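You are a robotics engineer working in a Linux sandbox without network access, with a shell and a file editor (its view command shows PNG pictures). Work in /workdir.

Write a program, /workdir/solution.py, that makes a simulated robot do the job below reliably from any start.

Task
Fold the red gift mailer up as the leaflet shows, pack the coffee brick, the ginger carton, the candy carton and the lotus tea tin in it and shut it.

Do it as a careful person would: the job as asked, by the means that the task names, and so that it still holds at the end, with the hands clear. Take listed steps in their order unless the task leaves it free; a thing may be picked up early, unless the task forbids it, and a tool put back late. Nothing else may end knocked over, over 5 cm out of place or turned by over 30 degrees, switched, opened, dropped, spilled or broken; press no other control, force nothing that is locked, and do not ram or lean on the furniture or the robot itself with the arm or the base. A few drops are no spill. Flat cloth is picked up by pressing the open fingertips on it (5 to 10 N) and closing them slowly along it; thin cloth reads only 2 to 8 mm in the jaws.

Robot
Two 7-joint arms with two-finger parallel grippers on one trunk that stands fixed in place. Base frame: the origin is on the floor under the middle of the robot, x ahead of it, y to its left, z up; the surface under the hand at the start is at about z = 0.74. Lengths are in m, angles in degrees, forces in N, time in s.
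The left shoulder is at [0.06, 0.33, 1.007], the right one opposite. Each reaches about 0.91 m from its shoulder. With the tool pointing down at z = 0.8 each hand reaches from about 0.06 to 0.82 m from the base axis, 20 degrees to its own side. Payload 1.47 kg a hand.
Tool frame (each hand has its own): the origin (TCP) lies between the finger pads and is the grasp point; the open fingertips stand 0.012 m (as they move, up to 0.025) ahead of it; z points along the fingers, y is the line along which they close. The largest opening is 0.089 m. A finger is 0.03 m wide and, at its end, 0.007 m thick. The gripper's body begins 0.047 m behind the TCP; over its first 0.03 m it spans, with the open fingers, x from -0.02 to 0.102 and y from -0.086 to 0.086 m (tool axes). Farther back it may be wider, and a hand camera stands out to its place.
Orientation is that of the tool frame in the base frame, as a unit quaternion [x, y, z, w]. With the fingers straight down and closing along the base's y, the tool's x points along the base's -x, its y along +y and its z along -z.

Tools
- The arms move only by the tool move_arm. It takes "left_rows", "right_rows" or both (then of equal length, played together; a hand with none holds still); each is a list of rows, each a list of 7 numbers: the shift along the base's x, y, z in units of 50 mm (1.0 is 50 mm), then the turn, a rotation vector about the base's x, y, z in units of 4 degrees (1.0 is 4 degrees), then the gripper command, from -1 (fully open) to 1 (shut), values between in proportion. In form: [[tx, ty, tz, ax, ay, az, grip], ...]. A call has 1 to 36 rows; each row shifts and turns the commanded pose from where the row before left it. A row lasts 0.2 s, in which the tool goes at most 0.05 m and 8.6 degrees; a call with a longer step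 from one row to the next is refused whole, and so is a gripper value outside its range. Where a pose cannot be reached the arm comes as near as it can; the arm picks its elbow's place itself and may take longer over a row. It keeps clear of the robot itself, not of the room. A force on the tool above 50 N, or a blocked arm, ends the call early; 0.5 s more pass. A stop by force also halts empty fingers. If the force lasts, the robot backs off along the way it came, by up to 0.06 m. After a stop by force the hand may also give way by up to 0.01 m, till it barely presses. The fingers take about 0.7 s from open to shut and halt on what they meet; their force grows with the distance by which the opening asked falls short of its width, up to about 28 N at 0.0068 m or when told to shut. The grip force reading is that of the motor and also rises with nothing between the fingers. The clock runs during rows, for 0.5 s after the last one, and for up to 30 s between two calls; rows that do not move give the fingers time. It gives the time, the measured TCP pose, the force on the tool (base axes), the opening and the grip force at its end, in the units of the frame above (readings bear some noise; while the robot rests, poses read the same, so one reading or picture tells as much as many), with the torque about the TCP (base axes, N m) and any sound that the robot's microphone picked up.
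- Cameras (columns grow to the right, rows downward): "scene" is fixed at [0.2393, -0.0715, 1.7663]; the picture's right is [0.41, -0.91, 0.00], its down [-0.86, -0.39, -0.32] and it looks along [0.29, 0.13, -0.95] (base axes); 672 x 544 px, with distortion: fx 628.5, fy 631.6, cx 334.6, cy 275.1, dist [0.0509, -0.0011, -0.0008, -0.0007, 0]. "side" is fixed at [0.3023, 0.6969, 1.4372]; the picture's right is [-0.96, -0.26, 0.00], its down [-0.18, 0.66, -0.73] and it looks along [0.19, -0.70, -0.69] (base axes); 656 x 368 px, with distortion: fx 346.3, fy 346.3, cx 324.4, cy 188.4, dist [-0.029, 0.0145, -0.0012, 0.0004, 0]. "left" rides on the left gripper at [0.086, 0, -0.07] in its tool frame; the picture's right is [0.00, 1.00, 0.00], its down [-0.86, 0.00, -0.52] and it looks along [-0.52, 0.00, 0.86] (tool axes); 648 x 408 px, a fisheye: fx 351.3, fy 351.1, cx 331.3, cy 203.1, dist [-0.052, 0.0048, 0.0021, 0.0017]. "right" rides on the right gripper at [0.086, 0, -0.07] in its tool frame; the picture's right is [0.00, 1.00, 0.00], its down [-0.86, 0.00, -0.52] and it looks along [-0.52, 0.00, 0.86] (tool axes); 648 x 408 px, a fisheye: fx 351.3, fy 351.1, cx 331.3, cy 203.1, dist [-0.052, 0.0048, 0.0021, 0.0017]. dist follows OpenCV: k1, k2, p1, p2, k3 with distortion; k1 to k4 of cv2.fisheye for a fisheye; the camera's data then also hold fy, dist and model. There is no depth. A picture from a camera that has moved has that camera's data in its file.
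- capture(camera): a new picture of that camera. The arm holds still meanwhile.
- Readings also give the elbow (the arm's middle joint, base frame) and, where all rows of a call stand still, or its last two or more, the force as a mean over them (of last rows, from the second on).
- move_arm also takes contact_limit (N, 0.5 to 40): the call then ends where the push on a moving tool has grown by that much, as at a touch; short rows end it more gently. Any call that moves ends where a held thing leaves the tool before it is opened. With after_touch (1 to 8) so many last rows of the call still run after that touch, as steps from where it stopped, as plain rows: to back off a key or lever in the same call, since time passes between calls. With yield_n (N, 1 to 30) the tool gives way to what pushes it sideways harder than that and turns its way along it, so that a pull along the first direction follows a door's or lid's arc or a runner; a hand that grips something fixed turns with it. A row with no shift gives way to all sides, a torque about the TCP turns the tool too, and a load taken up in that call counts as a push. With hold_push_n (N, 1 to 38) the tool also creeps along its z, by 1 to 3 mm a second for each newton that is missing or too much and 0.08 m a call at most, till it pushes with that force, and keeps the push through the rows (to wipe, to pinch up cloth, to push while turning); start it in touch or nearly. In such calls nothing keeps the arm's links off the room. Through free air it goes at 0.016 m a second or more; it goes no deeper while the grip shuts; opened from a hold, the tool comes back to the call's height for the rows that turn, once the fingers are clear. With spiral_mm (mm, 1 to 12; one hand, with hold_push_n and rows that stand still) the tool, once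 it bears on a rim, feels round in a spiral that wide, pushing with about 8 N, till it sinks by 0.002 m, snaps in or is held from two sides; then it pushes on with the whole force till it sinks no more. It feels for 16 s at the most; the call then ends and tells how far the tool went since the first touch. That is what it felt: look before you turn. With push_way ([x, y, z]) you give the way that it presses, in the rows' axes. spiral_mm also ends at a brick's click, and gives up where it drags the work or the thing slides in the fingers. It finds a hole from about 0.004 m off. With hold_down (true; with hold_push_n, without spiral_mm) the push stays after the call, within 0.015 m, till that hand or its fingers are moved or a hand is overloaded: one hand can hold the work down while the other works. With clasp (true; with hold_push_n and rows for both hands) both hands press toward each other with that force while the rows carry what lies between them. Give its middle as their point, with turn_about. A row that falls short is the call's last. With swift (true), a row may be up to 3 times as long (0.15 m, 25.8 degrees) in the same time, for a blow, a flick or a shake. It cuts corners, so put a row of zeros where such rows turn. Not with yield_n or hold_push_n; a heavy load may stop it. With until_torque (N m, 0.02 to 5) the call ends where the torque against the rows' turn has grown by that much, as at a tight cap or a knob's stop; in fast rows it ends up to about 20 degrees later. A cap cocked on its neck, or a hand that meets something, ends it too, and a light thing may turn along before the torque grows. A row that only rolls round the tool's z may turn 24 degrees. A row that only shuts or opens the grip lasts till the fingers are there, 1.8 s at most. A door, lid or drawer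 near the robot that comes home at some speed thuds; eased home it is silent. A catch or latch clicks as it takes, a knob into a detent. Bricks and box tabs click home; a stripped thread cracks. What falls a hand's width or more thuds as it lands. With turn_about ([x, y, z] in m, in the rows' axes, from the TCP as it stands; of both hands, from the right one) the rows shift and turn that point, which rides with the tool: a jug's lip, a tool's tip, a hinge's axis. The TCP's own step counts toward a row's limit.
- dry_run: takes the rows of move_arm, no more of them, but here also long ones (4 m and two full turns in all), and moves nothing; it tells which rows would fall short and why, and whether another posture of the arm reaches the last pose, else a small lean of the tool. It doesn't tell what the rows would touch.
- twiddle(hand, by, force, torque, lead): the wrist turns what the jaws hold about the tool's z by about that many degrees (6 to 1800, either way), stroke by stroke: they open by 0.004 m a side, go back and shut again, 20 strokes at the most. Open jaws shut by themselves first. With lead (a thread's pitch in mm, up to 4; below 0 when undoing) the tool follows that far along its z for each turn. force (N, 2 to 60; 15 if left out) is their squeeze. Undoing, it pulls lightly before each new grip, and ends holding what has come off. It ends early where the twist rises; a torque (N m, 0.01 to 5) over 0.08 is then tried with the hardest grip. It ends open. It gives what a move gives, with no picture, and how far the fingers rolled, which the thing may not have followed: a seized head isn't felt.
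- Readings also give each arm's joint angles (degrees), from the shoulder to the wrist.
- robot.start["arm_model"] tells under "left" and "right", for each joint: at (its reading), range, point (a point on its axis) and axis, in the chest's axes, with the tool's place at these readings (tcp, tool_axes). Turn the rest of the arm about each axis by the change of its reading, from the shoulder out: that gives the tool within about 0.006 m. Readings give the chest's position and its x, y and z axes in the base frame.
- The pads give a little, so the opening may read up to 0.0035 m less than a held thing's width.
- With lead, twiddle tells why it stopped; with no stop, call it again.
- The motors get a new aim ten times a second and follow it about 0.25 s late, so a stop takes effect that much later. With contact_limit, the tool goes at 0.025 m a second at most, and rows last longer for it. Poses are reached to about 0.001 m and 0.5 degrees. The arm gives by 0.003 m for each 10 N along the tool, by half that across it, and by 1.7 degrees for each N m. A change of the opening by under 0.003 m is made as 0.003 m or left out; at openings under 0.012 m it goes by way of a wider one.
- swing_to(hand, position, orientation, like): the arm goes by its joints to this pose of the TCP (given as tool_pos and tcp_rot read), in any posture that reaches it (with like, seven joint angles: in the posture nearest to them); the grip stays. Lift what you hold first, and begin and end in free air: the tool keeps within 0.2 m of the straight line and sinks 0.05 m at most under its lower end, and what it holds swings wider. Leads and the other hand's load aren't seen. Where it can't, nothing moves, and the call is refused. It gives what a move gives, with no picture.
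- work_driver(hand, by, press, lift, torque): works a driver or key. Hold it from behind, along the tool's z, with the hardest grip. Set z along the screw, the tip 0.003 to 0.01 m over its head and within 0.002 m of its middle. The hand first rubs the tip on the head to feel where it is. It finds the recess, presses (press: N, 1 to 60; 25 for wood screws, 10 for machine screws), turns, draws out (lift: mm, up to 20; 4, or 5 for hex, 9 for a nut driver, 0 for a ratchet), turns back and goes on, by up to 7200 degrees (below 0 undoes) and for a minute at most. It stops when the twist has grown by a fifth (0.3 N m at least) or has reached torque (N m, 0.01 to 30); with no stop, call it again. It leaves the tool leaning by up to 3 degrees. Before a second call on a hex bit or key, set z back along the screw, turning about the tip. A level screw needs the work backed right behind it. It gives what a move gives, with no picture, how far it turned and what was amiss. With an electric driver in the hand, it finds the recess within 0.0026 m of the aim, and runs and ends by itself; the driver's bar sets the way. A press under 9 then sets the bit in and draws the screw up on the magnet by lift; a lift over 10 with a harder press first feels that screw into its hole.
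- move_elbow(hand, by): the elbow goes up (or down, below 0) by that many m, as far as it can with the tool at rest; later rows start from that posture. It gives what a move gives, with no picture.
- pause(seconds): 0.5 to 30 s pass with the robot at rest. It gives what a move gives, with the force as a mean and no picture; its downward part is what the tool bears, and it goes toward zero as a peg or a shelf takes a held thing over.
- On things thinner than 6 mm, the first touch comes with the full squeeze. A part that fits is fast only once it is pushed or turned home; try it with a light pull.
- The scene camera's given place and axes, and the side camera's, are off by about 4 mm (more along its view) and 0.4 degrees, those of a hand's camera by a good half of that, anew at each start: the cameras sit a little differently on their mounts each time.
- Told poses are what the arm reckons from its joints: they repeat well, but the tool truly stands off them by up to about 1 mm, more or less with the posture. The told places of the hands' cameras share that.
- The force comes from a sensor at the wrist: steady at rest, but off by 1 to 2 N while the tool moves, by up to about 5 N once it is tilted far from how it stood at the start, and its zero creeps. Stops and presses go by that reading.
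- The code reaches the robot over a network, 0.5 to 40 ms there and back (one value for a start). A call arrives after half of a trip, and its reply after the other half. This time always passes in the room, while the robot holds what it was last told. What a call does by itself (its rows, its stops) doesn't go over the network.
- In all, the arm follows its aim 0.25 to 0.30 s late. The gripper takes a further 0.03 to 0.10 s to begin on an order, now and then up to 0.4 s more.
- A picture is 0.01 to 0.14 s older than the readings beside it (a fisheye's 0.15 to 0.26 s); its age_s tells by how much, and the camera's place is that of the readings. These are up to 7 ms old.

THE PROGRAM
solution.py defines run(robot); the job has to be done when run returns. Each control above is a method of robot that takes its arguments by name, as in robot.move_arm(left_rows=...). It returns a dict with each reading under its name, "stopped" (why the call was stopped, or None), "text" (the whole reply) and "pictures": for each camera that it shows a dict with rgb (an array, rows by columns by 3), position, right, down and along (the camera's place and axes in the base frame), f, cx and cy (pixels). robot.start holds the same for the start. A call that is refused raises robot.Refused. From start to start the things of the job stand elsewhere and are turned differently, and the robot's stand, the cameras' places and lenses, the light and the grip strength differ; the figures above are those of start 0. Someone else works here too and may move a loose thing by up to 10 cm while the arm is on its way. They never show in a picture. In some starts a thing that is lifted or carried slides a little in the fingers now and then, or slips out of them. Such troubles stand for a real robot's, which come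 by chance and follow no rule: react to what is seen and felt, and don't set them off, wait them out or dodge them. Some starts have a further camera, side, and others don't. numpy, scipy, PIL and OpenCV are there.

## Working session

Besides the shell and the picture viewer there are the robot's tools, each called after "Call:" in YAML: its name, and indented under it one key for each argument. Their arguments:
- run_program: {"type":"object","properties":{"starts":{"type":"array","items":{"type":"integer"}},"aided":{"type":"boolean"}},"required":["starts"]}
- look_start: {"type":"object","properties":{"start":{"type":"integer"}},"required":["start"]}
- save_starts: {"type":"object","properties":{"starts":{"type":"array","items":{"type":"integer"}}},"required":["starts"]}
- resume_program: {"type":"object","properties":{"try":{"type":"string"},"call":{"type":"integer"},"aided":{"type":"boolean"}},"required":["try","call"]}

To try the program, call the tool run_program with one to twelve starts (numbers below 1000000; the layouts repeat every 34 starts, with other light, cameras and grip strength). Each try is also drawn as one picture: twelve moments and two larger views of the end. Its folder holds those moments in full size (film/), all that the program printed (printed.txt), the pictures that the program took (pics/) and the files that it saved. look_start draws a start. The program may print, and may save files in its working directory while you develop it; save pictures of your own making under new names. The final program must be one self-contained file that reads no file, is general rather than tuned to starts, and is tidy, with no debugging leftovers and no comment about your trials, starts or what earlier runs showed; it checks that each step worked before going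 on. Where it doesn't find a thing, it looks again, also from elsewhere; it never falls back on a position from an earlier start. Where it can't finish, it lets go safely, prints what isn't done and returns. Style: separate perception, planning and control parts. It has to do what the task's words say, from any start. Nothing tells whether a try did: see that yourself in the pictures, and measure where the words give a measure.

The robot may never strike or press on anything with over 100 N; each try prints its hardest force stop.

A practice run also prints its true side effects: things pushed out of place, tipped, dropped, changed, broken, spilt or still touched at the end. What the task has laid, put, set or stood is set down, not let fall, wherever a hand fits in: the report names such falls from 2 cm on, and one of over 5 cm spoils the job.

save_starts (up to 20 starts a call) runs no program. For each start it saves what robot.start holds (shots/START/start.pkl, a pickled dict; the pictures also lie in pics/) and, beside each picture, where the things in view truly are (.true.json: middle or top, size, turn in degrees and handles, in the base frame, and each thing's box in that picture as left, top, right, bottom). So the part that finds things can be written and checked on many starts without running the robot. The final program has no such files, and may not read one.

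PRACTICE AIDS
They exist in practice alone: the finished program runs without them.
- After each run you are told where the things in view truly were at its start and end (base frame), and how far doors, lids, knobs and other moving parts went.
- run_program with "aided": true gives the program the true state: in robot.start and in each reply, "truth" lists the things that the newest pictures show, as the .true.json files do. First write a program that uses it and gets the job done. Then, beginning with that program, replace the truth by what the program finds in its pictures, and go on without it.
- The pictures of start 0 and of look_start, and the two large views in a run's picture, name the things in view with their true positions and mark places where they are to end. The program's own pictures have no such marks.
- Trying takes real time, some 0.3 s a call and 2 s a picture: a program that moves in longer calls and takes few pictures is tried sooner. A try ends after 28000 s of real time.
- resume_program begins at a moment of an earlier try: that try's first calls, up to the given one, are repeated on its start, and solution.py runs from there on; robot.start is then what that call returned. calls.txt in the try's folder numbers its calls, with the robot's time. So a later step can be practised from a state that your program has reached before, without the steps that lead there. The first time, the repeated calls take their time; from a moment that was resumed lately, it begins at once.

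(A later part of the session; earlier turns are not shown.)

Call:
run_program:
  starts: [2,3,12,15,16,17,19,21,22,25,31,33]
  aided: true

```text
start 2: the program ran to its end; ended at 11 s after 11 calls; force stops 0; side effects: none; picture: runs/052_start2/film.png
truly, at the start (base frame, m): red gift mailer middle [0.421, 0.09, 0.741], turned -66.0 degrees; coffee brick middle [0.532, 0.428, 0.753], turned 90.0 degrees; red gift mailer inside top [0.425, 0.092, 0.743], turned -66.0 degrees; ginger carton middle [0.442, 0.451, 0.752], turned 115.0 degrees; candy carton middle [0.599, -0.217, 0.751], turned 87.0 degrees; lotus tea tin middle [0.512, -0.283, 0.753], turned 152.0 degrees; red gift mailer left back ear middle [0.451, 0.242, 0.741], turned to 0.0 degrees (shut 90.0, open 0.0); red gift mailer left wall top middle [0.354, 0.242, 0.741], turned to 0.0 degrees (shut 90.0, open 0.0); red gift mailer left lid wing middle [0.54, 0.267, 0.741], turned to 0.0 degrees (shut 90.0, open 0.0); red gift mailer left outer wall middle [0.368, 0.212, 0.741], turned to -0.0 degrees (shut 90.0, open 0.0); red gift mailer left inner wall middle [0.341, 0.272, 0.741], turned to 0.0 degrees (shut 90.0, open 0.0); red gift mailer back wall middle [0.504, 0.127, 0.741], turned to -0.0 degrees (shut 90.0, open 0.0); red gift mailer lid middle [0.585, 0.162, 0.741], turned to -0.0 degrees (shut 90.0, open 0.0); red gift mailer left front ear middle [0.289, 0.171, 0.741], turned to -0.0 degrees (shut 90.0, open 0.0); red gift mailer right front ear middle [0.391, -0.061, 0.741], turned to -0.0 degrees (shut 90.0, open 0.0); red gift mailer right outer wall middle [0.475, -0.031, 0.741], turned to -0.0 degrees (shut 90.0, open 0.0)
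truly, at the end (base frame, m): red gift mailer middle [0.421, 0.09, 0.741], turned -66.0 degrees; coffee brick middle [0.532, 0.428, 0.753], turned 90.0 degrees; red gift mailer inside top [0.425, 0.092, 0.743], turned -66.0 degrees; ginger carton middle [0.442, 0.451, 0.752], turned 115.0 degrees; candy carton middle [0.599, -0.217, 0.751], turned 87.0 degrees; lotus tea tin middle [0.512, -0.283, 0.753], turned 152.0 degrees; red gift mailer back wall middle [0.504, 0.127, 0.741], turned to -0.0 degrees (shut 90.0, open 0.0); red gift mailer left back ear middle [0.451, 0.242, 0.741], turned to 0.0 degrees (shut 90.0, open 0.0); red gift mailer right inner wall middle [0.501, -0.091, 0.741], turned to 0.0 degrees (shut 90.0, open 0.0); red gift mailer lid middle [0.585, 0.162, 0.741], turned to -0.0 degrees (shut 90.0, open 0.0); red gift mailer right wall top middle [0.488, -0.061, 0.741], turned to 0.0 degrees (shut 90.0, open 0.0); red gift mailer left lid wing middle [0.54, 0.267, 0.741], turned to 0.0 degrees (shut 90.0, open 0.0); red gift mailer left outer wall middle [0.368, 0.212, 0.741], turned to -0.0 degrees (shut 90.0, open 0.0); red gift mailer right outer wall middle [0.475, -0.031, 0.741], turned to -0.0 degrees (shut 90.0, open 0.0); red gift mailer right front ear middle [0.391, -0.061, 0.741], turned to -0.0 degrees (shut 90.0, open 0.0); red gift mailer left wall top middle [0.354, 0.242, 0.741], turned to 0.0 degrees (shut 90.0, open 0.0)
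truly, parts that move: red gift mailer left back ear turns from 90 (shut) to 0 (open) degrees: 0 at the start, 0 to 0 on the way, 0 at the end; red gift mailer left wall top turns from 90 (shut) to 0 (open) degrees: 0 at the start, 0 to 0 on the way, 0 at the end; red gift mailer left lid wing turns from 90 (shut) to 0 (open) degrees: 0 at the start, 0 to 0 on the way, 0 at the end; red gift mailer left outer wall turns from 90 (shut) to 0 (open) degrees: -0 at the start, -0 to -0 on the way, -0 at the end; red gift mailer left inner wall turns from 90 (shut) to 0 (open) degrees: 0 at the start, 0 to 0 on the way, 0 at the end; red gift mailer back wall turns from 90 (shut) to 0 (open) degrees: -0 at the start, -0 to -0 on the way, -0 at the end; red gift mailer lid turns from 90 (shut) to 0 (open) degrees: -0 at the start, -0 to -0 on the way, -0 at the end; red gift mailer left front ear turns from 90 (shut) to 0 (open) degrees: -0 at the start, -0 to -0 on the way, -0 at the end
high 3.5 98 -38 -60 100 -26 107 -140 | 97 -38 -59 101 -26 107 -140
inward 6.6 86 -26 -76 112 2 70 -80 | 86 -26 -76 112 2 69 -80
low 10.6 114 -40 -75 116 -40 80 -165 | 114 -41 -75 115 -39 80 -165

start 3: the program ran to its end; ended at 10 s after 11 calls; force stops 0; side effects: none; picture: runs/052_start3/film.png
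truly, at the start (base frame, m): red gift mailer middle [0.539, -0.19, 0.741], turned 129.0 degrees; coffee brick middle [0.421, 0.136, 0.753], turned 49.0 degrees; red gift mailer inside top [0.536, -0.192, 0.743], turned 129.0 degrees; ginger carton middle [0.53, 0.198, 0.752], turned 96.0 degrees; candy carton middle [0.464, -0.486, 0.751], turned 3.0 degrees; lotus tea tin middle [0.558, -0.474, 0.753], turned 152.0 degrees; red gift mailer left lid wing middle [0.47, -0.391, 0.741], turned to 0.0 degrees (shut 90.0, open 0.0); red gift mailer left back ear middle [0.549, -0.344, 0.741], turned to 0.0 degrees (shut 90.0, open 0.0); red gift mailer lid middle [0.4, -0.301, 0.741], turned to -0.0 degrees (shut 90.0, open 0.0); red gift mailer back wall middle [0.469, -0.246, 0.741], turned to -0.0 degrees (shut 90.0, open 0.0); red gift mailer tuck flap middle [0.334, -0.354, 0.741], turned to -0.0 degrees (shut 90.0, open 0.0); red gift mailer left outer wall middle [0.622, -0.294, 0.741], turned to -0.0 degrees (shut 90.0, open 0.0); red gift mailer right inner wall middle [0.415, -0.035, 0.741], turned to 0.0 degrees (shut 90.0, open 0.0); red gift mailer left wall top middle [0.643, -0.319, 0.741], turned to 0.0 degrees (shut 90.0, open 0.0); red gift mailer right front ear middle [0.529, -0.036, 0.741], turned to -0.0 degrees (shut 90.0, open 0.0); red gift mailer right wall top middle [0.435, -0.06, 0.741], turned to 0.0 degrees (shut 90.0, open 0.0)
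truly, at the end (base frame, m): red gift mailer middle [0.539, -0.19, 0.741], turned 129.0 degrees; coffee brick middle [0.421, 0.136, 0.753], turned 49.0 degrees; red gift mailer inside top [0.536, -0.192, 0.743], turned 129.0 degrees; ginger carton middle [0.53, 0.198, 0.752], turned 96.0 degrees; candy carton middle [0.464, -0.486, 0.751], turned 3.0 degrees; lotus tea tin middle [0.558, -0.474, 0.753], turned 152.0 degrees; red gift mailer back wall middle [0.469, -0.246, 0.741], turned to -0.0 degrees (shut 90.0, open 0.0); red gift mailer right outer wall middle [0.456, -0.086, 0.741], turned to -0.0 degrees (shut 90.0, open 0.0); red gift mailer right back ear middle [0.391, -0.146, 0.741], turned to 0.0 degrees (shut 90.0, open 0.0); red gift mailer right wall top middle [0.435, -0.06, 0.741], turned to 0.0 degrees (shut 90.0, open 0.0); red gift mailer front wall middle [0.609, -0.134, 0.741], turned to 0.0 degrees (shut 90.0, open 0.0); red gift mailer right front ear middle [0.529, -0.036, 0.741], turned to -0.0 degrees (shut 90.0, open 0.0); red gift mailer right inner wall middle [0.415, -0.035, 0.741], turned to 0.0 degrees (shut 90.0, open 0.0); red gift mailer lid middle [0.4, -0.301, 0.741], turned to -0.0 degrees (shut 90.0, open 0.0); red gift mailer right lid wing middle [0.328, -0.213, 0.741], turned to 0.0 degrees (shut 90.0, open 0.0); red gift mailer left back ear middle [0.549, -0.344, 0.741], turned to 0.0 degrees (shut 90.0, open 0.0)
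truly, parts that move: red gift mailer left lid wing turns from 90 (shut) to 0 (open) degrees: 0 at the start, 0 to 0 on the way, 0 at the end; red gift mailer left back ear turns from 90 (shut) to 0 (open) degrees: 0 at the start, 0 to 0 on the way, 0 at the end; red gift mailer lid turns from 90 (shut) to 0 (open) degrees: -0 at the start, -0 to -0 on the way, -0 at the end; red gift mailer back wall turns from 90 (shut) to 0 (open) degrees: -0 at the start, -0 to -0 on the way, -0 at the end; red gift mailer tuck flap turns from 90 (shut) to 0 (open) degrees: -0 at the start, -0 to -0 on the way, -0 at the end; red gift mailer left outer wall turns from 90 (shut) to 0 (open) degrees: -0 at the start, -0 to -0 on the way, -0 at the end; red gift mailer right inner wall turns from 90 (shut) to 0 (open) degrees: 0 at the start, 0 to 0 on the way, 0 at the end; red gift mailer left wall top turns from 90 (shut) to 0 (open) degrees: 0 at the start, 0 to 0 on the way, 0 at the end
high 3.4 97 -38 -59 100 -26 107 -140 | 78 -23 -53 102 -14 101 -153
inward 6.4 87 -26 -76 112 2 70 -80 | 66 -8 -64 111 22 73 -95
low 10.4 114 -41 -75 115 -40 80 -165 | 106 -26 -75 117 -26 72 -176

start 12: the program ran to its end; ended at 10 s after 11 calls; force stops 0; side effects: none; picture: runs/052_start12/film.png
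truly, at the start (base frame, m): red gift mailer middle [0.46, -0.071, 0.741], turned -56.0 degrees; coffee brick middle [0.492, 0.305, 0.753], turned -157.0 degrees; red gift mailer inside top [0.463, -0.069, 0.743], turned -56.0 degrees; ginger carton middle [0.364, 0.209, 0.752], turned -158.0 degrees; candy carton middle [0.297, -0.385, 0.751], turned -113.0 degrees; lotus tea tin middle [0.499, -0.377, 0.753], turned 34.0 degrees; red gift mailer left back ear middle [0.463, 0.083, 0.741], turned to 0.0 degrees (shut 90.0, open 0.0); red gift mailer left outer wall middle [0.386, 0.039, 0.741], turned to -0.0 degrees (shut 90.0, open 0.0); red gift mailer left wall top middle [0.368, 0.067, 0.741], turned to 0.0 degrees (shut 90.0, open 0.0); red gift mailer left lid wing middle [0.546, 0.123, 0.741], turned to 0.0 degrees (shut 90.0, open 0.0); red gift mailer left inner wall middle [0.35, 0.094, 0.741], turned to 0.0 degrees (shut 90.0, open 0.0); red gift mailer right front ear middle [0.456, -0.226, 0.741], turned to -0.0 degrees (shut 90.0, open 0.0); red gift mailer back wall middle [0.535, -0.021, 0.741], turned to -0.0 degrees (shut 90.0, open 0.0); red gift mailer lid middle [0.608, 0.027, 0.741], turned to -0.0 degrees (shut 90.0, open 0.0); red gift mailer right outer wall middle [0.533, -0.182, 0.741], turned to -0.0 degrees (shut 90.0, open 0.0); red gift mailer right wall top middle [0.551, -0.209, 0.741], turned to 0.0 degrees (shut 90.0, open 0.0)
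truly, at the end (base frame, m): red gift mailer middle [0.46, -0.071, 0.741], turned -56.0 degrees; coffee brick middle [0.492, 0.305, 0.753], turned -157.0 degrees; red gift mailer inside top [0.463, -0.069, 0.743], turned -56.0 degrees; ginger carton middle [0.364, 0.209, 0.752], turned -158.0 degrees; candy carton middle [0.297, -0.385, 0.751], turned -113.0 degrees; lotus tea tin middle [0.499, -0.377, 0.753], turned 34.0 degrees; red gift mailer right outer wall middle [0.533, -0.182, 0.741], turned to -0.0 degrees (shut 90.0, open 0.0); red gift mailer right front ear middle [0.456, -0.226, 0.741], turned to -0.0 degrees (shut 90.0, open 0.0); red gift mailer right wall top middle [0.551, -0.209, 0.741], turned to 0.0 degrees (shut 90.0, open 0.0); red gift mailer left lid wing middle [0.546, 0.123, 0.741], turned to 0.0 degrees (shut 90.0, open 0.0); red gift mailer left back ear middle [0.463, 0.083, 0.741], turned to 0.0 degrees (shut 90.0, open 0.0); red gift mailer front wall middle [0.385, -0.121, 0.741], turned to 0.0 degrees (shut 90.0, open 0.0); red gift mailer right inner wall middle [0.569, -0.236, 0.741], turned to 0.0 degrees (shut 90.0, open 0.0); red gift mailer right back ear middle [0.604, -0.128, 0.741], turned to 0.0 degrees (shut 90.0, open 0.0); red gift mailer left inner wall middle [0.35, 0.094, 0.741], turned to 0.0 degrees (shut 90.0, open 0.0); red gift mailer left wall top middle [0.368, 0.067, 0.741], turned to 0.0 degrees (shut 90.0, open 0.0)
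truly, parts that move: red gift mailer left back ear turns from 90 (shut) to 0 (open) degrees: 0 at the start, 0 to 0 on the way, 0 at the end; red gift mailer left outer wall turns from 90 (shut) to 0 (open) degrees: -0 at the start, -0 to -0 on the way, -0 at the end; red gift mailer left wall top turns from 90 (shut) to 0 (open) degrees: 0 at the start, 0 to 0 on the way, 0 at the end; red gift mailer left lid wing turns from 90 (shut) to 0 (open) degrees: 0 at the start, 0 to 0 on the way, 0 at the end; red gift mailer left inner wall turns from 90 (shut) to 0 (open) degrees: 0 at the start, 0 to 0 on the way, 0 at the end; red gift mailer right front ear turns from 90 (shut) to 0 (open) degrees: -0 at the start, -0 to -0 on the way, -0 at the end; red gift mailer back wall turns from 90 (shut) to 0 (open) degrees: -0 at the start, -0 to -0 on the way, -0 at the end; red gift mailer lid turns from 90 (shut) to 0 (open) degrees: -0 at the start, -0 to -0 on the way, -0 at the end
high 3.3 97 -37 -59 101 -26 107 -140 | 96 -36 -59 100 -24 106 -141
inward 6.3 87 -26 -76 112 2 70 -80 | 84 -24 -76 112 5 69 -82
low 10.3 114 -40 -75 115 -39 80 -165 | 114 -38 -75 116 -38 79 -166

start 15: the program ran to its end; ended at 10 s after 11 calls; force stops 0; side effects: none; picture: runs/052_start15/film.png
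truly, at the start (base frame, m): red gift mailer middle [0.598, 0.066, 0.741], turned 34.0 degrees; coffee brick middle [0.364, 0.371, 0.753], turned 51.0 degrees; red gift mailer inside top [0.596, 0.07, 0.743], turned 34.0 degrees; ginger carton middle [0.727, 0.305, 0.752], turned -166.0 degrees; candy carton middle [0.521, -0.43, 0.751], turned 95.0 degrees; lotus tea tin middle [0.495, -0.255, 0.753], turned -162.0 degrees; red gift mailer left inner wall middle [0.435, -0.046, 0.741], turned to 0.0 degrees (shut 90.0, open 0.0); red gift mailer left wall top middle [0.461, -0.027, 0.741], turned to 0.0 degrees (shut 90.0, open 0.0); red gift mailer left front ear middle [0.544, -0.078, 0.741], turned to -0.0 degrees (shut 90.0, open 0.0); red gift mailer left lid wing middle [0.403, 0.15, 0.741], turned to 0.0 degrees (shut 90.0, open 0.0); red gift mailer left outer wall middle [0.488, -0.009, 0.741], turned to -0.0 degrees (shut 90.0, open 0.0); red gift mailer lid middle [0.497, 0.214, 0.741], turned to -0.0 degrees (shut 90.0, open 0.0); red gift mailer left back ear middle [0.443, 0.068, 0.741], turned to 0.0 degrees (shut 90.0, open 0.0); red gift mailer tuck flap middle [0.449, 0.284, 0.741], turned to -0.0 degrees (shut 90.0, open 0.0); red gift mailer back wall middle [0.547, 0.141, 0.741], turned to -0.0 degrees (shut 90.0, open 0.0); red gift mailer right lid wing middle [0.591, 0.279, 0.741], turned to 0.0 degrees (shut 90.0, open 0.0)
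truly, at the end (base frame, m): red gift mailer middle [0.598, 0.066, 0.741], turned 34.0 degrees; coffee brick middle [0.364, 0.371, 0.753], turned 51.0 degrees; red gift mailer inside top [0.596, 0.07, 0.743], turned 34.0 degrees; ginger carton middle [0.727, 0.305, 0.752], turned -166.0 degrees; candy carton middle [0.521, -0.43, 0.751], turned 95.0 degrees; lotus tea tin middle [0.495, -0.255, 0.753], turned -162.0 degrees; red gift mailer lid middle [0.497, 0.214, 0.741], turned to -0.0 degrees (shut 90.0, open 0.0); red gift mailer back wall middle [0.547, 0.141, 0.741], turned to -0.0 degrees (shut 90.0, open 0.0); red gift mailer left lid wing middle [0.403, 0.15, 0.741], turned to 0.0 degrees (shut 90.0, open 0.0); red gift mailer left back ear middle [0.443, 0.068, 0.741], turned to 0.0 degrees (shut 90.0, open 0.0); red gift mailer left front ear middle [0.544, -0.078, 0.741], turned to -0.0 degrees (shut 90.0, open 0.0); red gift mailer tuck flap middle [0.449, 0.284, 0.741], turned to -0.0 degrees (shut 90.0, open 0.0); red gift mailer left inner wall middle [0.435, -0.046, 0.741], turned to 0.0 degrees (shut 90.0, open 0.0); red gift mailer left wall top middle [0.461, -0.027, 0.741], turned to 0.0 degrees (shut 90.0, open 0.0); red gift mailer right lid wing middle [0.591, 0.279, 0.741], turned to 0.0 degrees (shut 90.0, open 0.0); red gift mailer left outer wall middle [0.488, -0.009, 0.741], turned to -0.0 degrees (shut 90.0, open 0.0)
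truly, parts that move: red gift mailer left inner wall turns from 90 (shut) to 0 (open) degrees: 0 at the start, 0 to 0 on the way, 0 at the end; red gift mailer left wall top turns from 90 (shut) to 0 (open) degrees: 0 at the start, 0 to 0 on the way, 0 at the end; red gift mailer left front ear turns from 90 (shut) to 0 (open) degrees: -0 at the start, -0 to -0 on the way, -0 at the end; red gift mailer left lid wing turns from 90 (shut) to 0 (open) degrees: 0 at the start, 0 to 0 on the way, 0 at the end; red gift mailer left outer wall turns from 90 (shut) to 0 (open) degrees: -0 at the start, -0 to -0 on the way, -0 at the end; red gift mailer lid turns from 90 (shut) to 0 (open) degrees: -0 at the start, -0 to -0 on the way, -0 at the end; red gift mailer left back ear turns from 90 (shut) to 0 (open) degrees: 0 at the start, 0 to 0 on the way, 0 at the end; red gift mailer tuck flap turns from 90 (shut) to 0 (open) degrees: -0 at the start, -0 to -0 on the way, -0 at the end
high 3.2 98 -38 -60 100 -26 107 -140 | 80 -24 -55 102 -15 102 -152
inward 6.2 87 -26 -76 112 2 70 -80 | 69 -10 -67 111 20 73 -94
low 10.3 114 -41 -75 116 -40 80 -165 | 107 -26 -75 117 -26 72 -176

start 16: the program ran to its end; ended at 10 s after 11 calls; force stops 0; side effects: none; picture: runs/052_start16/film.png
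truly, at the start (base frame, m): red gift mailer middle [0.518, 0.045, 0.741], turned 1.0 degrees; coffee brick middle [0.369, 0.478, 0.753], turned -95.0 degrees; red gift mailer inside top [0.518, 0.049, 0.743], turned 1.0 degrees; ginger carton middle [0.731, 0.316, 0.752], turned -78.0 degrees; candy carton middle [0.612, -0.134, 0.751], turned -17.0 degrees; lotus tea tin middle [0.55, -0.296, 0.753], turned -163.0 degrees; red gift mailer left front ear middle [0.393, -0.046, 0.741], turned to -0.0 degrees (shut 90.0, open 0.0); red gift mailer left lid wing middle [0.4, 0.222, 0.741], turned to 0.0 degrees (shut 90.0, open 0.0); red gift mailer left outer wall middle [0.385, 0.042, 0.741], turned to -0.0 degrees (shut 90.0, open 0.0); red gift mailer left wall top middle [0.352, 0.041, 0.741], turned to 0.0 degrees (shut 90.0, open 0.0); red gift mailer left inner wall middle [0.32, 0.041, 0.741], turned to 0.0 degrees (shut 90.0, open 0.0); red gift mailer front wall middle [0.52, -0.045, 0.741], turned to 0.0 degrees (shut 90.0, open 0.0); red gift mailer left back ear middle [0.389, 0.131, 0.741], turned to 0.0 degrees (shut 90.0, open 0.0); red gift mailer lid middle [0.514, 0.224, 0.741], turned to -0.0 degrees (shut 90.0, open 0.0); red gift mailer tuck flap middle [0.512, 0.308, 0.741], turned to -0.0 degrees (shut 90.0, open 0.0); red gift mailer back wall middle [0.516, 0.135, 0.741], turned to -0.0 degrees (shut 90.0, open 0.0)
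truly, at the end (base frame, m): red gift mailer middle [0.518, 0.045, 0.741], turned 1.0 degrees; coffee brick middle [0.369, 0.478, 0.753], turned -95.0 degrees; red gift mailer inside top [0.518, 0.049, 0.743], turned 1.0 degrees; ginger carton middle [0.731, 0.316, 0.752], turned -78.0 degrees; candy carton middle [0.612, -0.134, 0.751], turned -17.0 degrees; lotus tea tin middle [0.55, -0.296, 0.753], turned -163.0 degrees; red gift mailer back wall middle [0.516, 0.135, 0.741], turned to -0.0 degrees (shut 90.0, open 0.0); red gift mailer lid middle [0.514, 0.224, 0.741], turned to -0.0 degrees (shut 90.0, open 0.0); red gift mailer left lid wing middle [0.4, 0.222, 0.741], turned to 0.0 degrees (shut 90.0, open 0.0); red gift mailer left back ear middle [0.389, 0.131, 0.741], turned to 0.0 degrees (shut 90.0, open 0.0); red gift mailer front wall middle [0.52, -0.045, 0.741], turned to 0.0 degrees (shut 90.0, open 0.0); red gift mailer tuck flap middle [0.512, 0.308, 0.741], turned to -0.0 degrees (shut 90.0, open 0.0); red gift mailer left front ear middle [0.393, -0.046, 0.741], turned to -0.0 degrees (shut 90.0, open 0.0); red gift mailer right lid wing middle [0.627, 0.227, 0.741], turned to 0.0 degrees (shut 90.0, open 0.0); red gift mailer left outer wall middle [0.385, 0.042, 0.741], turned to -0.0 degrees (shut 90.0, open 0.0); red gift mailer right back ear middle [0.642, 0.137, 0.741], turned to 0.0 degrees (shut 90.0, open 0.0)
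truly, parts that move: red gift mailer left front ear turns from 90 (shut) to 0 (open) degrees: -0 at the start, -0 to -0 on the way, -0 at the end; red gift mailer left lid wing turns from 90 (shut) to 0 (open) degrees: 0 at the start, 0 to 0 on the way, 0 at the end; red gift mailer left outer wall turns from 90 (shut) to 0 (open) degrees: -0 at the start, -0 to -0 on the way, -0 at the end; red gift mailer left wall top turns from 90 (shut) to 0 (open) degrees: 0 at the start, 0 to 0 on the way, 0 at the end; red gift mailer left inner wall turns from 90 (shut) to 0 (open) degrees: 0 at the start, 0 to 0 on the way, 0 at the end; red gift mailer front wall turns from 90 (shut) to 0 (open) degrees: 0 at the start, 0 to 0 on the way, 0 at the end; red gift mailer left back ear turns from 90 (shut) to 0 (open) degrees: 0 at the start, 0 to 0 on the way, 0 at the end; red gift mailer lid turns from 90 (shut) to 0 (open) degrees: -0 at the start, -0 to -0 on the way, -0 at the end
high 3.3 97 -37 -59 100 -26 107 -140 | 98 -38 -59 100 -26 107 -140
inward 6.2 86 -26 -76 112 2 69 -80 | 86 -26 -76 112 2 69 -80
low 10.2 114 -40 -75 116 -39 80 -165 | 114 -41 -75 116 -39 80 -165

start 17: the program ran to its end; ended at 10 s after 11 calls; force stops 0; side effects: none; picture: runs/052_start17/film.png
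truly, at the start (base frame, m): red gift mailer middle [0.642, -0.044, 0.741], turned 89.0 degrees; coffee brick middle [0.385, 0.282, 0.753], turned -152.0 degrees; red gift mailer inside top [0.638, -0.043, 0.743], turned 89.0 degrees; ginger carton middle [0.601, 0.307, 0.752], turned -127.0 degrees; candy carton middle [0.384, -0.369, 0.751], turned -85.0 degrees; lotus tea tin middle [0.582, -0.35, 0.753], turned 77.0 degrees; red gift mailer right lid wing middle [0.466, 0.075, 0.741], turned to 0.0 degrees (shut 90.0, open 0.0); red gift mailer left lid wing middle [0.46, -0.153, 0.741], turned to 0.0 degrees (shut 90.0, open 0.0); red gift mailer right back ear middle [0.557, 0.085, 0.741], turned to 0.0 degrees (shut 90.0, open 0.0); red gift mailer left back ear middle [0.55, -0.168, 0.741], turned to 0.0 degrees (shut 90.0, open 0.0); red gift mailer lid middle [0.464, -0.039, 0.741], turned to -0.0 degrees (shut 90.0, open 0.0); red gift mailer tuck flap middle [0.379, -0.037, 0.741], turned to -0.0 degrees (shut 90.0, open 0.0); red gift mailer right inner wall middle [0.648, 0.155, 0.741], turned to 0.0 degrees (shut 90.0, open 0.0); red gift mailer right wall top middle [0.647, 0.122, 0.741], turned to 0.0 degrees (shut 90.0, open 0.0); red gift mailer right outer wall middle [0.646, 0.089, 0.741], turned to -0.0 degrees (shut 90.0, open 0.0); red gift mailer back wall middle [0.552, -0.041, 0.741], turned to -0.0 degrees (shut 90.0, open 0.0)
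truly, at the end (base frame, m): red gift mailer middle [0.642, -0.044, 0.741], turned 89.0 degrees; coffee brick middle [0.385, 0.282, 0.753], turned -152.0 degrees; red gift mailer inside top [0.638, -0.043, 0.743], turned 89.0 degrees; ginger carton middle [0.601, 0.307, 0.752], turned -127.0 degrees; candy carton middle [0.384, -0.369, 0.751], turned -85.0 degrees; lotus tea tin middle [0.582, -0.35, 0.753], turned 77.0 degrees; red gift mailer left lid wing middle [0.46, -0.153, 0.741], turned to 0.0 degrees (shut 90.0, open 0.0); red gift mailer left back ear middle [0.55, -0.168, 0.741], turned to 0.0 degrees (shut 90.0, open 0.0); red gift mailer right lid wing middle [0.466, 0.075, 0.741], turned to 0.0 degrees (shut 90.0, open 0.0); red gift mailer right back ear middle [0.557, 0.085, 0.741], turned to 0.0 degrees (shut 90.0, open 0.0); red gift mailer lid middle [0.464, -0.039, 0.741], turned to -0.0 degrees (shut 90.0, open 0.0); red gift mailer back wall middle [0.552, -0.041, 0.741], turned to -0.0 degrees (shut 90.0, open 0.0); red gift mailer left outer wall middle [0.639, -0.177, 0.741], turned to -0.0 degrees (shut 90.0, open 0.0); red gift mailer left wall top middle [0.638, -0.209, 0.741], turned to 0.0 degrees (shut 90.0, open 0.0); red gift mailer right inner wall middle [0.648, 0.155, 0.741], turned to 0.0 degrees (shut 90.0, open 0.0); red gift mailer tuck flap middle [0.379, -0.037, 0.741], turned to -0.0 degrees (shut 90.0, open 0.0)
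truly, parts that move: red gift mailer right lid wing turns from 90 (shut) to 0 (open) degrees: 0 at the start, 0 to 0 on the way, 0 at the end; red gift mailer left lid wing turns from 90 (shut) to 0 (open) degrees: 0 at the start, 0 to 0 on the way, 0 at the end; red gift mailer right back ear turns from 90 (shut) to 0 (open) degrees: 0 at the start, 0 to 0 on the way, 0 at the end; red gift mailer left back ear turns from 90 (shut) to 0 (open) degrees: 0 at the start, 0 to 0 on the way, 0 at the end; red gift mailer lid turns from 90 (shut) to 0 (open) degrees: -0 at the start, -0 to -0 on the way, -0 at the end; red gift mailer tuck flap turns from 90 (shut) to 0 (open) degrees: -0 at the start, -0 to -0 on the way, -0 at the end; red gift mailer right inner wall turns from 90 (shut) to 0 (open) degrees: 0 at the start, 0 to 0 on the way, 0 at the end; red gift mailer right wall top turns from 90 (shut) to 0 (open) degrees: 0 at the start, 0 to 0 on the way, 0 at the end
high 3.1 97 -38 -59 101 -26 107 -140 | 82 -25 -55 101 -15 102 -152
inward 6.3 87 -26 -76 112 2 70 -80 | 71 -10 -68 111 19 72 -93
low 10.4 114 -41 -75 115 -40 80 -165 | 106 -26 -74 117 -26 72 -175

start 19: the program ran to its end; ended at 10 s after 11 calls; force stops 0; side effects: none; picture: runs/052_start19/film.png
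truly, at the start (base frame, m): red gift mailer middle [0.584, -0.024, 0.741], turned -15.0 degrees; coffee brick middle [0.493, 0.29, 0.753], turned 20.0 degrees; red gift mailer inside top [0.585, -0.02, 0.743], turned -15.0 degrees; ginger carton middle [0.65, 0.381, 0.752], turned -145.0 degrees; candy carton middle [0.517, -0.304, 0.751], turned -63.0 degrees; lotus tea tin middle [0.453, -0.179, 0.753], turned 7.0 degrees; red gift mailer left lid wing middle [0.52, 0.178, 0.741], turned to 0.0 degrees (shut 90.0, open 0.0); red gift mailer left front ear middle [0.439, -0.078, 0.741], turned to -0.0 degrees (shut 90.0, open 0.0); red gift mailer tuck flap middle [0.652, 0.23, 0.741], turned to -0.0 degrees (shut 90.0, open 0.0); red gift mailer front wall middle [0.561, -0.111, 0.741], turned to 0.0 degrees (shut 90.0, open 0.0); red gift mailer left back ear middle [0.484, 0.094, 0.741], turned to 0.0 degrees (shut 90.0, open 0.0); red gift mailer lid middle [0.63, 0.148, 0.741], turned to -0.0 degrees (shut 90.0, open 0.0); red gift mailer left outer wall middle [0.456, 0.01, 0.741], turned to -0.0 degrees (shut 90.0, open 0.0); red gift mailer left wall top middle [0.424, 0.018, 0.741], turned to -0.0 degrees (shut 90.0, open 0.0); red gift mailer left inner wall middle [0.393, 0.026, 0.741], turned to -0.0 degrees (shut 90.0, open 0.0); red gift mailer back wall middle [0.607, 0.063, 0.741], turned to -0.0 degrees (shut 90.0, open 0.0)
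truly, at the end (base frame, m): red gift mailer middle [0.584, -0.024, 0.741], turned -15.0 degrees; coffee brick middle [0.493, 0.29, 0.753], turned 20.0 degrees; red gift mailer inside top [0.585, -0.02, 0.743], turned -15.0 degrees; ginger carton middle [0.65, 0.381, 0.752], turned -145.0 degrees; candy carton middle [0.517, -0.304, 0.751], turned -63.0 degrees; lotus tea tin middle [0.453, -0.179, 0.753], turned 7.0 degrees; red gift mailer left lid wing middle [0.52, 0.178, 0.741], turned to 0.0 degrees (shut 90.0, open 0.0); red gift mailer left back ear middle [0.484, 0.094, 0.741], turned to 0.0 degrees (shut 90.0, open 0.0); red gift mailer front wall middle [0.561, -0.111, 0.741], turned to 0.0 degrees (shut 90.0, open 0.0); red gift mailer left front ear middle [0.439, -0.078, 0.741], turned to -0.0 degrees (shut 90.0, open 0.0); red gift mailer lid middle [0.63, 0.148, 0.741], turned to -0.0 degrees (shut 90.0, open 0.0); red gift mailer left wall top middle [0.424, 0.018, 0.741], turned to -0.0 degrees (shut 90.0, open 0.0); red gift mailer left outer wall middle [0.456, 0.01, 0.741], turned to -0.0 degrees (shut 90.0, open 0.0); red gift mailer back wall middle [0.607, 0.063, 0.741], turned to -0.0 degrees (shut 90.0, open 0.0); red gift mailer left inner wall middle [0.393, 0.026, 0.741], turned to -0.0 degrees (shut 90.0, open 0.0); red gift mailer tuck flap middle [0.652, 0.23, 0.741], turned to -0.0 degrees (shut 90.0, open 0.0)
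truly, parts that move: red gift mailer left lid wing turns from 90 (shut) to 0 (open) degrees: 0 at the start, 0 to 0 on the way, 0 at the end; red gift mailer left front ear turns from 90 (shut) to 0 (open) degrees: -0 at the start, -0 to -0 on the way, -0 at the end; red gift mailer tuck flap turns from 90 (shut) to 0 (open) degrees: -0 at the start, -0 to -0 on the way, -0 at the end; red gift mailer front wall turns from 90 (shut) to 0 (open) degrees: 0 at the start, 0 to 0 on the way, 0 at the end; red gift mailer left back ear turns from 90 (shut) to 0 (open) degrees: 0 at the start, 0 to 0 on the way, 0 at the end; red gift mailer lid turns from 90 (shut) to 0 (open) degrees: -0 at the start, -0 to -0 on the way, -0 at the end; red gift mailer left outer wall turns from 90 (shut) to 0 (open) degrees: -0 at the start, -0 to -0 on the way, -0 at the end; red gift mailer left wall top turns from 90 (shut) to 0 (open) degrees: -0 at the start, -0 to -0 on the way, -0 at the end
high 2.7 75 -22 -52 102 -13 101 -154 | 80 -24 -55 102 -15 102 -152
inward 5.8 62 -8 -62 111 22 73 -96 | 69 -10 -67 111 20 73 -94
   miss right 10.0 [-0.3 -0.  -1.6] F 0.0 ["left joints allow a turn about the tool's z of: [20.0, -360.0]", "right joints allow a turn about the tool's z of: [360.0, -20.0]"]
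low 10.0 106 -26 -75 117 -26 72 -175 | 106 -26 -74 117 -26 72 -175

start 21: the program ran to its end; ended at 15 s after 11 calls; force stops 0; side effects: none; picture: runs/052_start21/film.png
truly, at the start (base frame, m): red gift mailer middle [0.407, -0.114, 0.741], turned -84.0 degrees; coffee brick middle [0.576, 0.189, 0.753], turned -169.0 degrees; red gift mailer inside top [0.411, -0.114, 0.743], turned -84.0 degrees; ginger carton middle [0.682, 0.158, 0.752], turned -165.0 degrees; candy carton middle [0.494, -0.417, 0.751], turned 68.0 degrees; lotus tea tin middle [0.721, -0.353, 0.753], turned -41.0 degrees; red gift mailer right outer wall middle [0.42, -0.247, 0.741], turned to -0.0 degrees (shut 90.0, open 0.0); red gift mailer right wall top middle [0.424, -0.279, 0.741], turned to 0.0 degrees (shut 90.0, open 0.0); red gift mailer right front ear middle [0.331, -0.249, 0.741], turned to -0.0 degrees (shut 90.0, open 0.0); red gift mailer right inner wall middle [0.427, -0.311, 0.741], turned to 0.0 degrees (shut 90.0, open 0.0); red gift mailer right back ear middle [0.508, -0.231, 0.741], turned to 0.0 degrees (shut 90.0, open 0.0); red gift mailer front wall middle [0.317, -0.123, 0.741], turned to 0.0 degrees (shut 90.0, open 0.0); red gift mailer back wall middle [0.496, -0.105, 0.741], turned to -0.0 degrees (shut 90.0, open 0.0); red gift mailer right lid wing middle [0.597, -0.209, 0.741], turned to 0.0 degrees (shut 90.0, open 0.0); red gift mailer lid middle [0.584, -0.096, 0.741], turned to -0.0 degrees (shut 90.0, open 0.0); red gift mailer left front ear middle [0.306, 0.003, 0.741], turned to -0.0 degrees (shut 90.0, open 0.0)
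truly, at the end (base frame, m): red gift mailer middle [0.407, -0.114, 0.741], turned -84.0 degrees; coffee brick middle [0.576, 0.189, 0.753], turned -169.0 degrees; red gift mailer inside top [0.411, -0.114, 0.743], turned -84.0 degrees; ginger carton middle [0.682, 0.158, 0.752], turned -165.0 degrees; candy carton middle [0.494, -0.417, 0.751], turned 68.0 degrees; lotus tea tin middle [0.721, -0.353, 0.753], turned -41.0 degrees; red gift mailer right back ear middle [0.508, -0.231, 0.741], turned to 0.0 degrees (shut 90.0, open 0.0); red gift mailer back wall middle [0.496, -0.105, 0.741], turned to -0.0 degrees (shut 90.0, open 0.0); red gift mailer right outer wall middle [0.42, -0.247, 0.741], turned to -0.0 degrees (shut 90.0, open 0.0); red gift mailer right wall top middle [0.424, -0.279, 0.741], turned to 0.0 degrees (shut 90.0, open 0.0); red gift mailer right lid wing middle [0.597, -0.209, 0.741], turned to 0.0 degrees (shut 90.0, open 0.0); red gift mailer lid middle [0.584, -0.096, 0.741], turned to -0.0 degrees (shut 90.0, open 0.0); red gift mailer left inner wall middle [0.387, 0.083, 0.741], turned to 0.0 degrees (shut 90.0, open 0.0); red gift mailer right inner wall middle [0.427, -0.311, 0.741], turned to 0.0 degrees (shut 90.0, open 0.0); red gift mailer left back ear middle [0.482, 0.021, 0.741], turned to 0.0 degrees (shut 90.0, open 0.0); red gift mailer left wall top middle [0.39, 0.051, 0.741], turned to 0.0 degrees (shut 90.0, open 0.0)
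truly, parts that move: red gift mailer right outer wall turns from 90 (shut) to 0 (open) degrees: -0 at the start, -0 to -0 on the way, -0 at the end; red gift mailer right wall top turns from 90 (shut) to 0 (open) degrees: 0 at the start, 0 to 0 on the way, 0 at the end; red gift mailer right front ear turns from 90 (shut) to 0 (open) degrees: -0 at the start, -0 to -0 on the way, -0 at the end; red gift mailer right inner wall turns from 90 (shut) to 0 (open) degrees: 0 at the start, 0 to 0 on the way, 0 at the end; red gift mailer right back ear turns from 90 (shut) to 0 (open) degrees: 0 at the start, 0 to 0 on the way, 0 at the end; red gift mailer front wall turns from 90 (shut) to 0 (open) degrees: 0 at the start, 0 to 0 on the way, 0 at the end; red gift mailer back wall turns from 90 (shut) to 0 (open) degrees: -0 at the start, -0 to -0 on the way, -0 at the end; red gift mailer right lid wing turns from 90 (shut) to 0 (open) degrees: 0 at the start, 0 to 0 on the way, 0 at the end
high 7.6 98 -37 -60 100 -26 107 -140 | 82 -26 -55 102 -16 102 -151
inward 10.7 86 -26 -76 112 3 69 -81 | 71 -11 -69 111 19 72 -93
low 14.7 114 -41 -75 115 -40 80 -165 | 106 -26 -75 117 -26 72 -175

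start 22: the program ran to its end; ended at 16 s after 11 calls; force stops 0; side effects: none; picture: runs/052_start22/film.png
truly, at the start (base frame, m): red gift mailer middle [0.555, -0.17, 0.741], turned -42.0 degrees; coffee brick middle [0.406, 0.084, 0.753], turned -19.0 degrees; red gift mailer inside top [0.558, -0.167, 0.743], turned -42.0 degrees; ginger carton middle [0.696, 0.277, 0.752], turned 114.0 degrees; candy carton middle [0.442, -0.392, 0.751], turned -70.0 degrees; lotus tea tin middle [0.565, -0.443, 0.753], turned -139.0 degrees; red gift mailer front wall middle [0.495, -0.237, 0.741], turned to 0.0 degrees (shut 90.0, open 0.0); red gift mailer right front ear middle [0.591, -0.32, 0.741], turned to -0.0 degrees (shut 90.0, open 0.0); red gift mailer left lid wing middle [0.59, 0.04, 0.741], turned to 0.0 degrees (shut 90.0, open 0.0); red gift mailer left back ear middle [0.52, -0.019, 0.741], turned to 0.0 degrees (shut 90.0, open 0.0); red gift mailer left inner wall middle [0.408, -0.038, 0.741], turned to 0.0 degrees (shut 90.0, open 0.0); red gift mailer left front ear middle [0.402, -0.151, 0.741], turned to -0.0 degrees (shut 90.0, open 0.0); red gift mailer left wall top middle [0.432, -0.059, 0.741], turned to 0.0 degrees (shut 90.0, open 0.0); red gift mailer left outer wall middle [0.456, -0.081, 0.741], turned to -0.0 degrees (shut 90.0, open 0.0); red gift mailer right outer wall middle [0.654, -0.258, 0.741], turned to -0.0 degrees (shut 90.0, open 0.0); red gift mailer right wall top middle [0.679, -0.28, 0.741], turned to 0.0 degrees (shut 90.0, open 0.0)
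truly, at the end (base frame, m): red gift mailer middle [0.555, -0.17, 0.741], turned -42.0 degrees; coffee brick middle [0.406, 0.084, 0.753], turned -19.0 degrees; red gift mailer inside top [0.558, -0.167, 0.743], turned -42.0 degrees; ginger carton middle [0.696, 0.277, 0.752], turned 114.0 degrees; candy carton middle [0.442, -0.392, 0.751], turned -70.0 degrees; lotus tea tin middle [0.565, -0.443, 0.753], turned -139.0 degrees; red gift mailer front wall middle [0.495, -0.237, 0.741], turned to 0.0 degrees (shut 90.0, open 0.0); red gift mailer left front ear middle [0.402, -0.151, 0.741], turned to -0.0 degrees (shut 90.0, open 0.0); red gift mailer left outer wall middle [0.456, -0.081, 0.741], turned to -0.0 degrees (shut 90.0, open 0.0); red gift mailer left wall top middle [0.432, -0.059, 0.741], turned to 0.0 degrees (shut 90.0, open 0.0); red gift mailer left inner wall middle [0.408, -0.038, 0.741], turned to 0.0 degrees (shut 90.0, open 0.0); red gift mailer back wall middle [0.615, -0.103, 0.741], turned to -0.0 degrees (shut 90.0, open 0.0); red gift mailer left back ear middle [0.52, -0.019, 0.741], turned to 0.0 degrees (shut 90.0, open 0.0); red gift mailer left lid wing middle [0.59, 0.04, 0.741], turned to 0.0 degrees (shut 90.0, open 0.0); red gift mailer right front ear middle [0.591, -0.32, 0.741], turned to -0.0 degrees (shut 90.0, open 0.0); red gift mailer right outer wall middle [0.654, -0.258, 0.741], turned to -0.0 degrees (shut 90.0, open 0.0)
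truly, parts that move: red gift mailer front wall turns from 90 (shut) to 0 (open) degrees: 0 at the start, 0 to 0 on the way, 0 at the end; red gift mailer right front ear turns from 90 (shut) to 0 (open) degrees: -0 at the start, -0 to -0 on the way, -0 at the end; red gift mailer left lid wing turns from 90 (shut) to 0 (open) degrees: 0 at the start, 0 to 0 on the way, 0 at the end; red gift mailer left back ear turns from 90 (shut) to 0 (open) degrees: 0 at the start, 0 to 0 on the way, 0 at the end; red gift mailer left inner wall turns from 90 (shut) to 0 (open) degrees: 0 at the start, 0 to 0 on the way, 0 at the end; red gift mailer left front ear turns from 90 (shut) to 0 (open) degrees: -0 at the start, -0 to -0 on the way, -0 at the end; red gift mailer left wall top turns from 90 (shut) to 0 (open) degrees: 0 at the start, 0 to 0 on the way, 0 at the end; red gift mailer left outer wall turns from 90 (shut) to 0 (open) degrees: -0 at the start, -0 to -0 on the way, -0 at the end
high 8.8 97 -38 -59 100 -26 107 -140 | 97 -37 -59 100 -25 107 -141
inward 11.8 86 -27 -76 112 2 69 -80 | 86 -26 -76 112 3 69 -80
low 15.7 114 -41 -75 115 -40 80 -165 | 114 -40 -75 116 -39 80 -165

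start 25: the program ran to its end; ended at 9 s after 11 calls; force stops 0; side effects: none; picture: runs/052_start25/film.png
truly, at the start (base frame, m): red gift mailer middle [0.501, 0.06, 0.741], turned -158.0 degrees; coffee brick middle [0.339, 0.284, 0.753], turned 180.0 degrees; red gift mailer inside top [0.503, 0.056, 0.743], turned -158.0 degrees; ginger carton middle [0.399, 0.426, 0.752], turned -108.0 degrees; candy carton middle [0.329, -0.306, 0.751], turned 53.0 degrees; lotus tea tin middle [0.642, -0.284, 0.753], turned 95.0 degrees; red gift mailer front wall middle [0.468, 0.143, 0.741], turned to 0.0 degrees (shut 90.0, open 0.0); red gift mailer left front ear middle [0.586, 0.189, 0.741], turned to -0.0 degrees (shut 90.0, open 0.0); red gift mailer right lid wing middle [0.462, -0.149, 0.741], turned to 0.0 degrees (shut 90.0, open 0.0); red gift mailer right back ear middle [0.417, -0.07, 0.741], turned to 0.0 degrees (shut 90.0, open 0.0); red gift mailer right front ear middle [0.351, 0.095, 0.741], turned to -0.0 degrees (shut 90.0, open 0.0); red gift mailer lid middle [0.568, -0.106, 0.741], turned to -0.0 degrees (shut 90.0, open 0.0); red gift mailer left outer wall middle [0.625, 0.109, 0.741], turned to -0.0 degrees (shut 90.0, open 0.0); red gift mailer tuck flap middle [0.599, -0.185, 0.741], turned to -0.0 degrees (shut 90.0, open 0.0); red gift mailer left wall top middle [0.655, 0.122, 0.741], turned to 0.0 degrees (shut 90.0, open 0.0); red gift mailer back wall middle [0.535, -0.024, 0.741], turned to -0.0 degrees (shut 90.0, open 0.0)
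truly, at the end (base frame, m): red gift mailer middle [0.501, 0.06, 0.741], turned -158.0 degrees; coffee brick middle [0.339, 0.284, 0.753], turned 180.0 degrees; red gift mailer inside top [0.503, 0.056, 0.743], turned -158.0 degrees; ginger carton middle [0.399, 0.426, 0.752], turned -108.0 degrees; candy carton middle [0.329, -0.306, 0.751], turned 53.0 degrees; lotus tea tin middle [0.642, -0.284, 0.753], turned 95.0 degrees; red gift mailer right lid wing middle [0.462, -0.149, 0.741], turned to 0.0 degrees (shut 90.0, open 0.0); red gift mailer front wall middle [0.468, 0.143, 0.741], turned to 0.0 degrees (shut 90.0, open 0.0); red gift mailer left front ear middle [0.586, 0.189, 0.741], turned to -0.0 degrees (shut 90.0, open 0.0); red gift mailer lid middle [0.568, -0.106, 0.741], turned to -0.0 degrees (shut 90.0, open 0.0); red gift mailer right back ear middle [0.417, -0.07, 0.741], turned to 0.0 degrees (shut 90.0, open 0.0); red gift mailer tuck flap middle [0.599, -0.185, 0.741], turned to -0.0 degrees (shut 90.0, open 0.0); red gift mailer right front ear middle [0.351, 0.095, 0.741], turned to -0.0 degrees (shut 90.0, open 0.0); red gift mailer back wall middle [0.535, -0.024, 0.741], turned to -0.0 degrees (shut 90.0, open 0.0); red gift mailer left outer wall middle [0.625, 0.109, 0.741], turned to -0.0 degrees (shut 90.0, open 0.0); red gift mailer left wall top middle [0.655, 0.122, 0.741], turned to 0.0 degrees (shut 90.0, open 0.0)
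truly, parts that move: red gift mailer front wall turns from 90 (shut) to 0 (open) degrees: 0 at the start, 0 to 0 on the way, 0 at the end; red gift mailer left front ear turns from 90 (shut) to 0 (open) degrees: -0 at the start, -0 to -0 on the way, -0 at the end; red gift mailer right lid wing turns from 90 (shut) to 0 (open) degrees: 0 at the start, 0 to 0 on the way, 0 at the end; red gift mailer right back ear turns from 90 (shut) to 0 (open) degrees: 0 at the start, 0 to 0 on the way, 0 at the end; red gift mailer right front ear turns from 90 (shut) to 0 (open) degrees: -0 at the start, -0 to -0 on the way, -0 at the end; red gift mailer lid turns from 90 (shut) to 0 (open) degrees: -0 at the start, -0 to -0 on the way, -0 at the end; red gift mailer left outer wall turns from 90 (shut) to 0 (open) degrees: -0 at the start, -0 to -0 on the way, -0 at the end; red gift mailer tuck flap turns from 90 (shut) to 0 (open) degrees: -0 at the start, -0 to -0 on the way, -0 at the end
high 2.4 78 -23 -53 102 -14 101 -153 | 82 -25 -55 102 -16 102 -151
inward 5.4 67 -9 -66 111 20 73 -94 | 70 -9 -68 111 20 73 -94
low 9.4 106 -26 -75 117 -26 72 -176 | 106 -26 -75 117 -26 72 -176

start 31: the program ran to its end; ended at 10 s after 11 calls; force stops 0; side effects: none; picture: runs/052_start31/film.png
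truly, at the start (base frame, m): red gift mailer middle [0.525, 0.094, 0.741], turned -87.0 degrees; coffee brick middle [0.708, 0.323, 0.753], turned 153.0 degrees; red gift mailer inside top [0.529, 0.094, 0.743], turned -87.0 degrees; ginger carton middle [0.732, 0.448, 0.752], turned 174.0 degrees; candy carton middle [0.417, -0.236, 0.751], turned -43.0 degrees; lotus tea tin middle [0.708, -0.386, 0.753], turned -97.0 degrees; red gift mailer left inner wall middle [0.515, 0.292, 0.741], turned to 0.0 degrees (shut 90.0, open 0.0); red gift mailer left wall top middle [0.516, 0.26, 0.741], turned to 0.0 degrees (shut 90.0, open 0.0); red gift mailer left front ear middle [0.43, 0.216, 0.741], turned to -0.0 degrees (shut 90.0, open 0.0); red gift mailer left outer wall middle [0.518, 0.227, 0.741], turned to -0.0 degrees (shut 90.0, open 0.0); red gift mailer right inner wall middle [0.535, -0.104, 0.741], turned to 0.0 degrees (shut 90.0, open 0.0); red gift mailer right front ear middle [0.442, -0.037, 0.741], turned to -0.0 degrees (shut 90.0, open 0.0); red gift mailer right wall top middle [0.533, -0.072, 0.741], turned to 0.0 degrees (shut 90.0, open 0.0); red gift mailer left back ear middle [0.607, 0.225, 0.741], turned to 0.0 degrees (shut 90.0, open 0.0); red gift mailer right outer wall middle [0.531, -0.039, 0.741], turned to -0.0 degrees (shut 90.0, open 0.0); red gift mailer front wall middle [0.435, 0.09, 0.741], turned to 0.0 degrees (shut 90.0, open 0.0)
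truly, at the end (base frame, m): red gift mailer middle [0.525, 0.094, 0.741], turned -87.0 degrees; coffee brick middle [0.708, 0.323, 0.753], turned 153.0 degrees; red gift mailer inside top [0.529, 0.094, 0.743], turned -87.0 degrees; ginger carton middle [0.732, 0.448, 0.752], turned 174.0 degrees; candy carton middle [0.417, -0.236, 0.751], turned -43.0 degrees; lotus tea tin middle [0.708, -0.386, 0.753], turned -97.0 degrees; red gift mailer left front ear middle [0.43, 0.216, 0.741], turned to -0.0 degrees (shut 90.0, open 0.0); red gift mailer left outer wall middle [0.518, 0.227, 0.741], turned to -0.0 degrees (shut 90.0, open 0.0); red gift mailer right inner wall middle [0.535, -0.104, 0.741], turned to 0.0 degrees (shut 90.0, open 0.0); red gift mailer front wall middle [0.435, 0.09, 0.741], turned to 0.0 degrees (shut 90.0, open 0.0); red gift mailer left wall top middle [0.516, 0.26, 0.741], turned to 0.0 degrees (shut 90.0, open 0.0); red gift mailer right wall top middle [0.533, -0.072, 0.741], turned to 0.0 degrees (shut 90.0, open 0.0); red gift mailer left inner wall middle [0.515, 0.292, 0.741], turned to 0.0 degrees (shut 90.0, open 0.0); red gift mailer right front ear middle [0.442, -0.037, 0.741], turned to -0.0 degrees (shut 90.0, open 0.0); red gift mailer left back ear middle [0.607, 0.225, 0.741], turned to 0.0 degrees (shut 90.0, open 0.0); red gift mailer right outer wall middle [0.531, -0.039, 0.741], turned to -0.0 degrees (shut 90.0, open 0.0)
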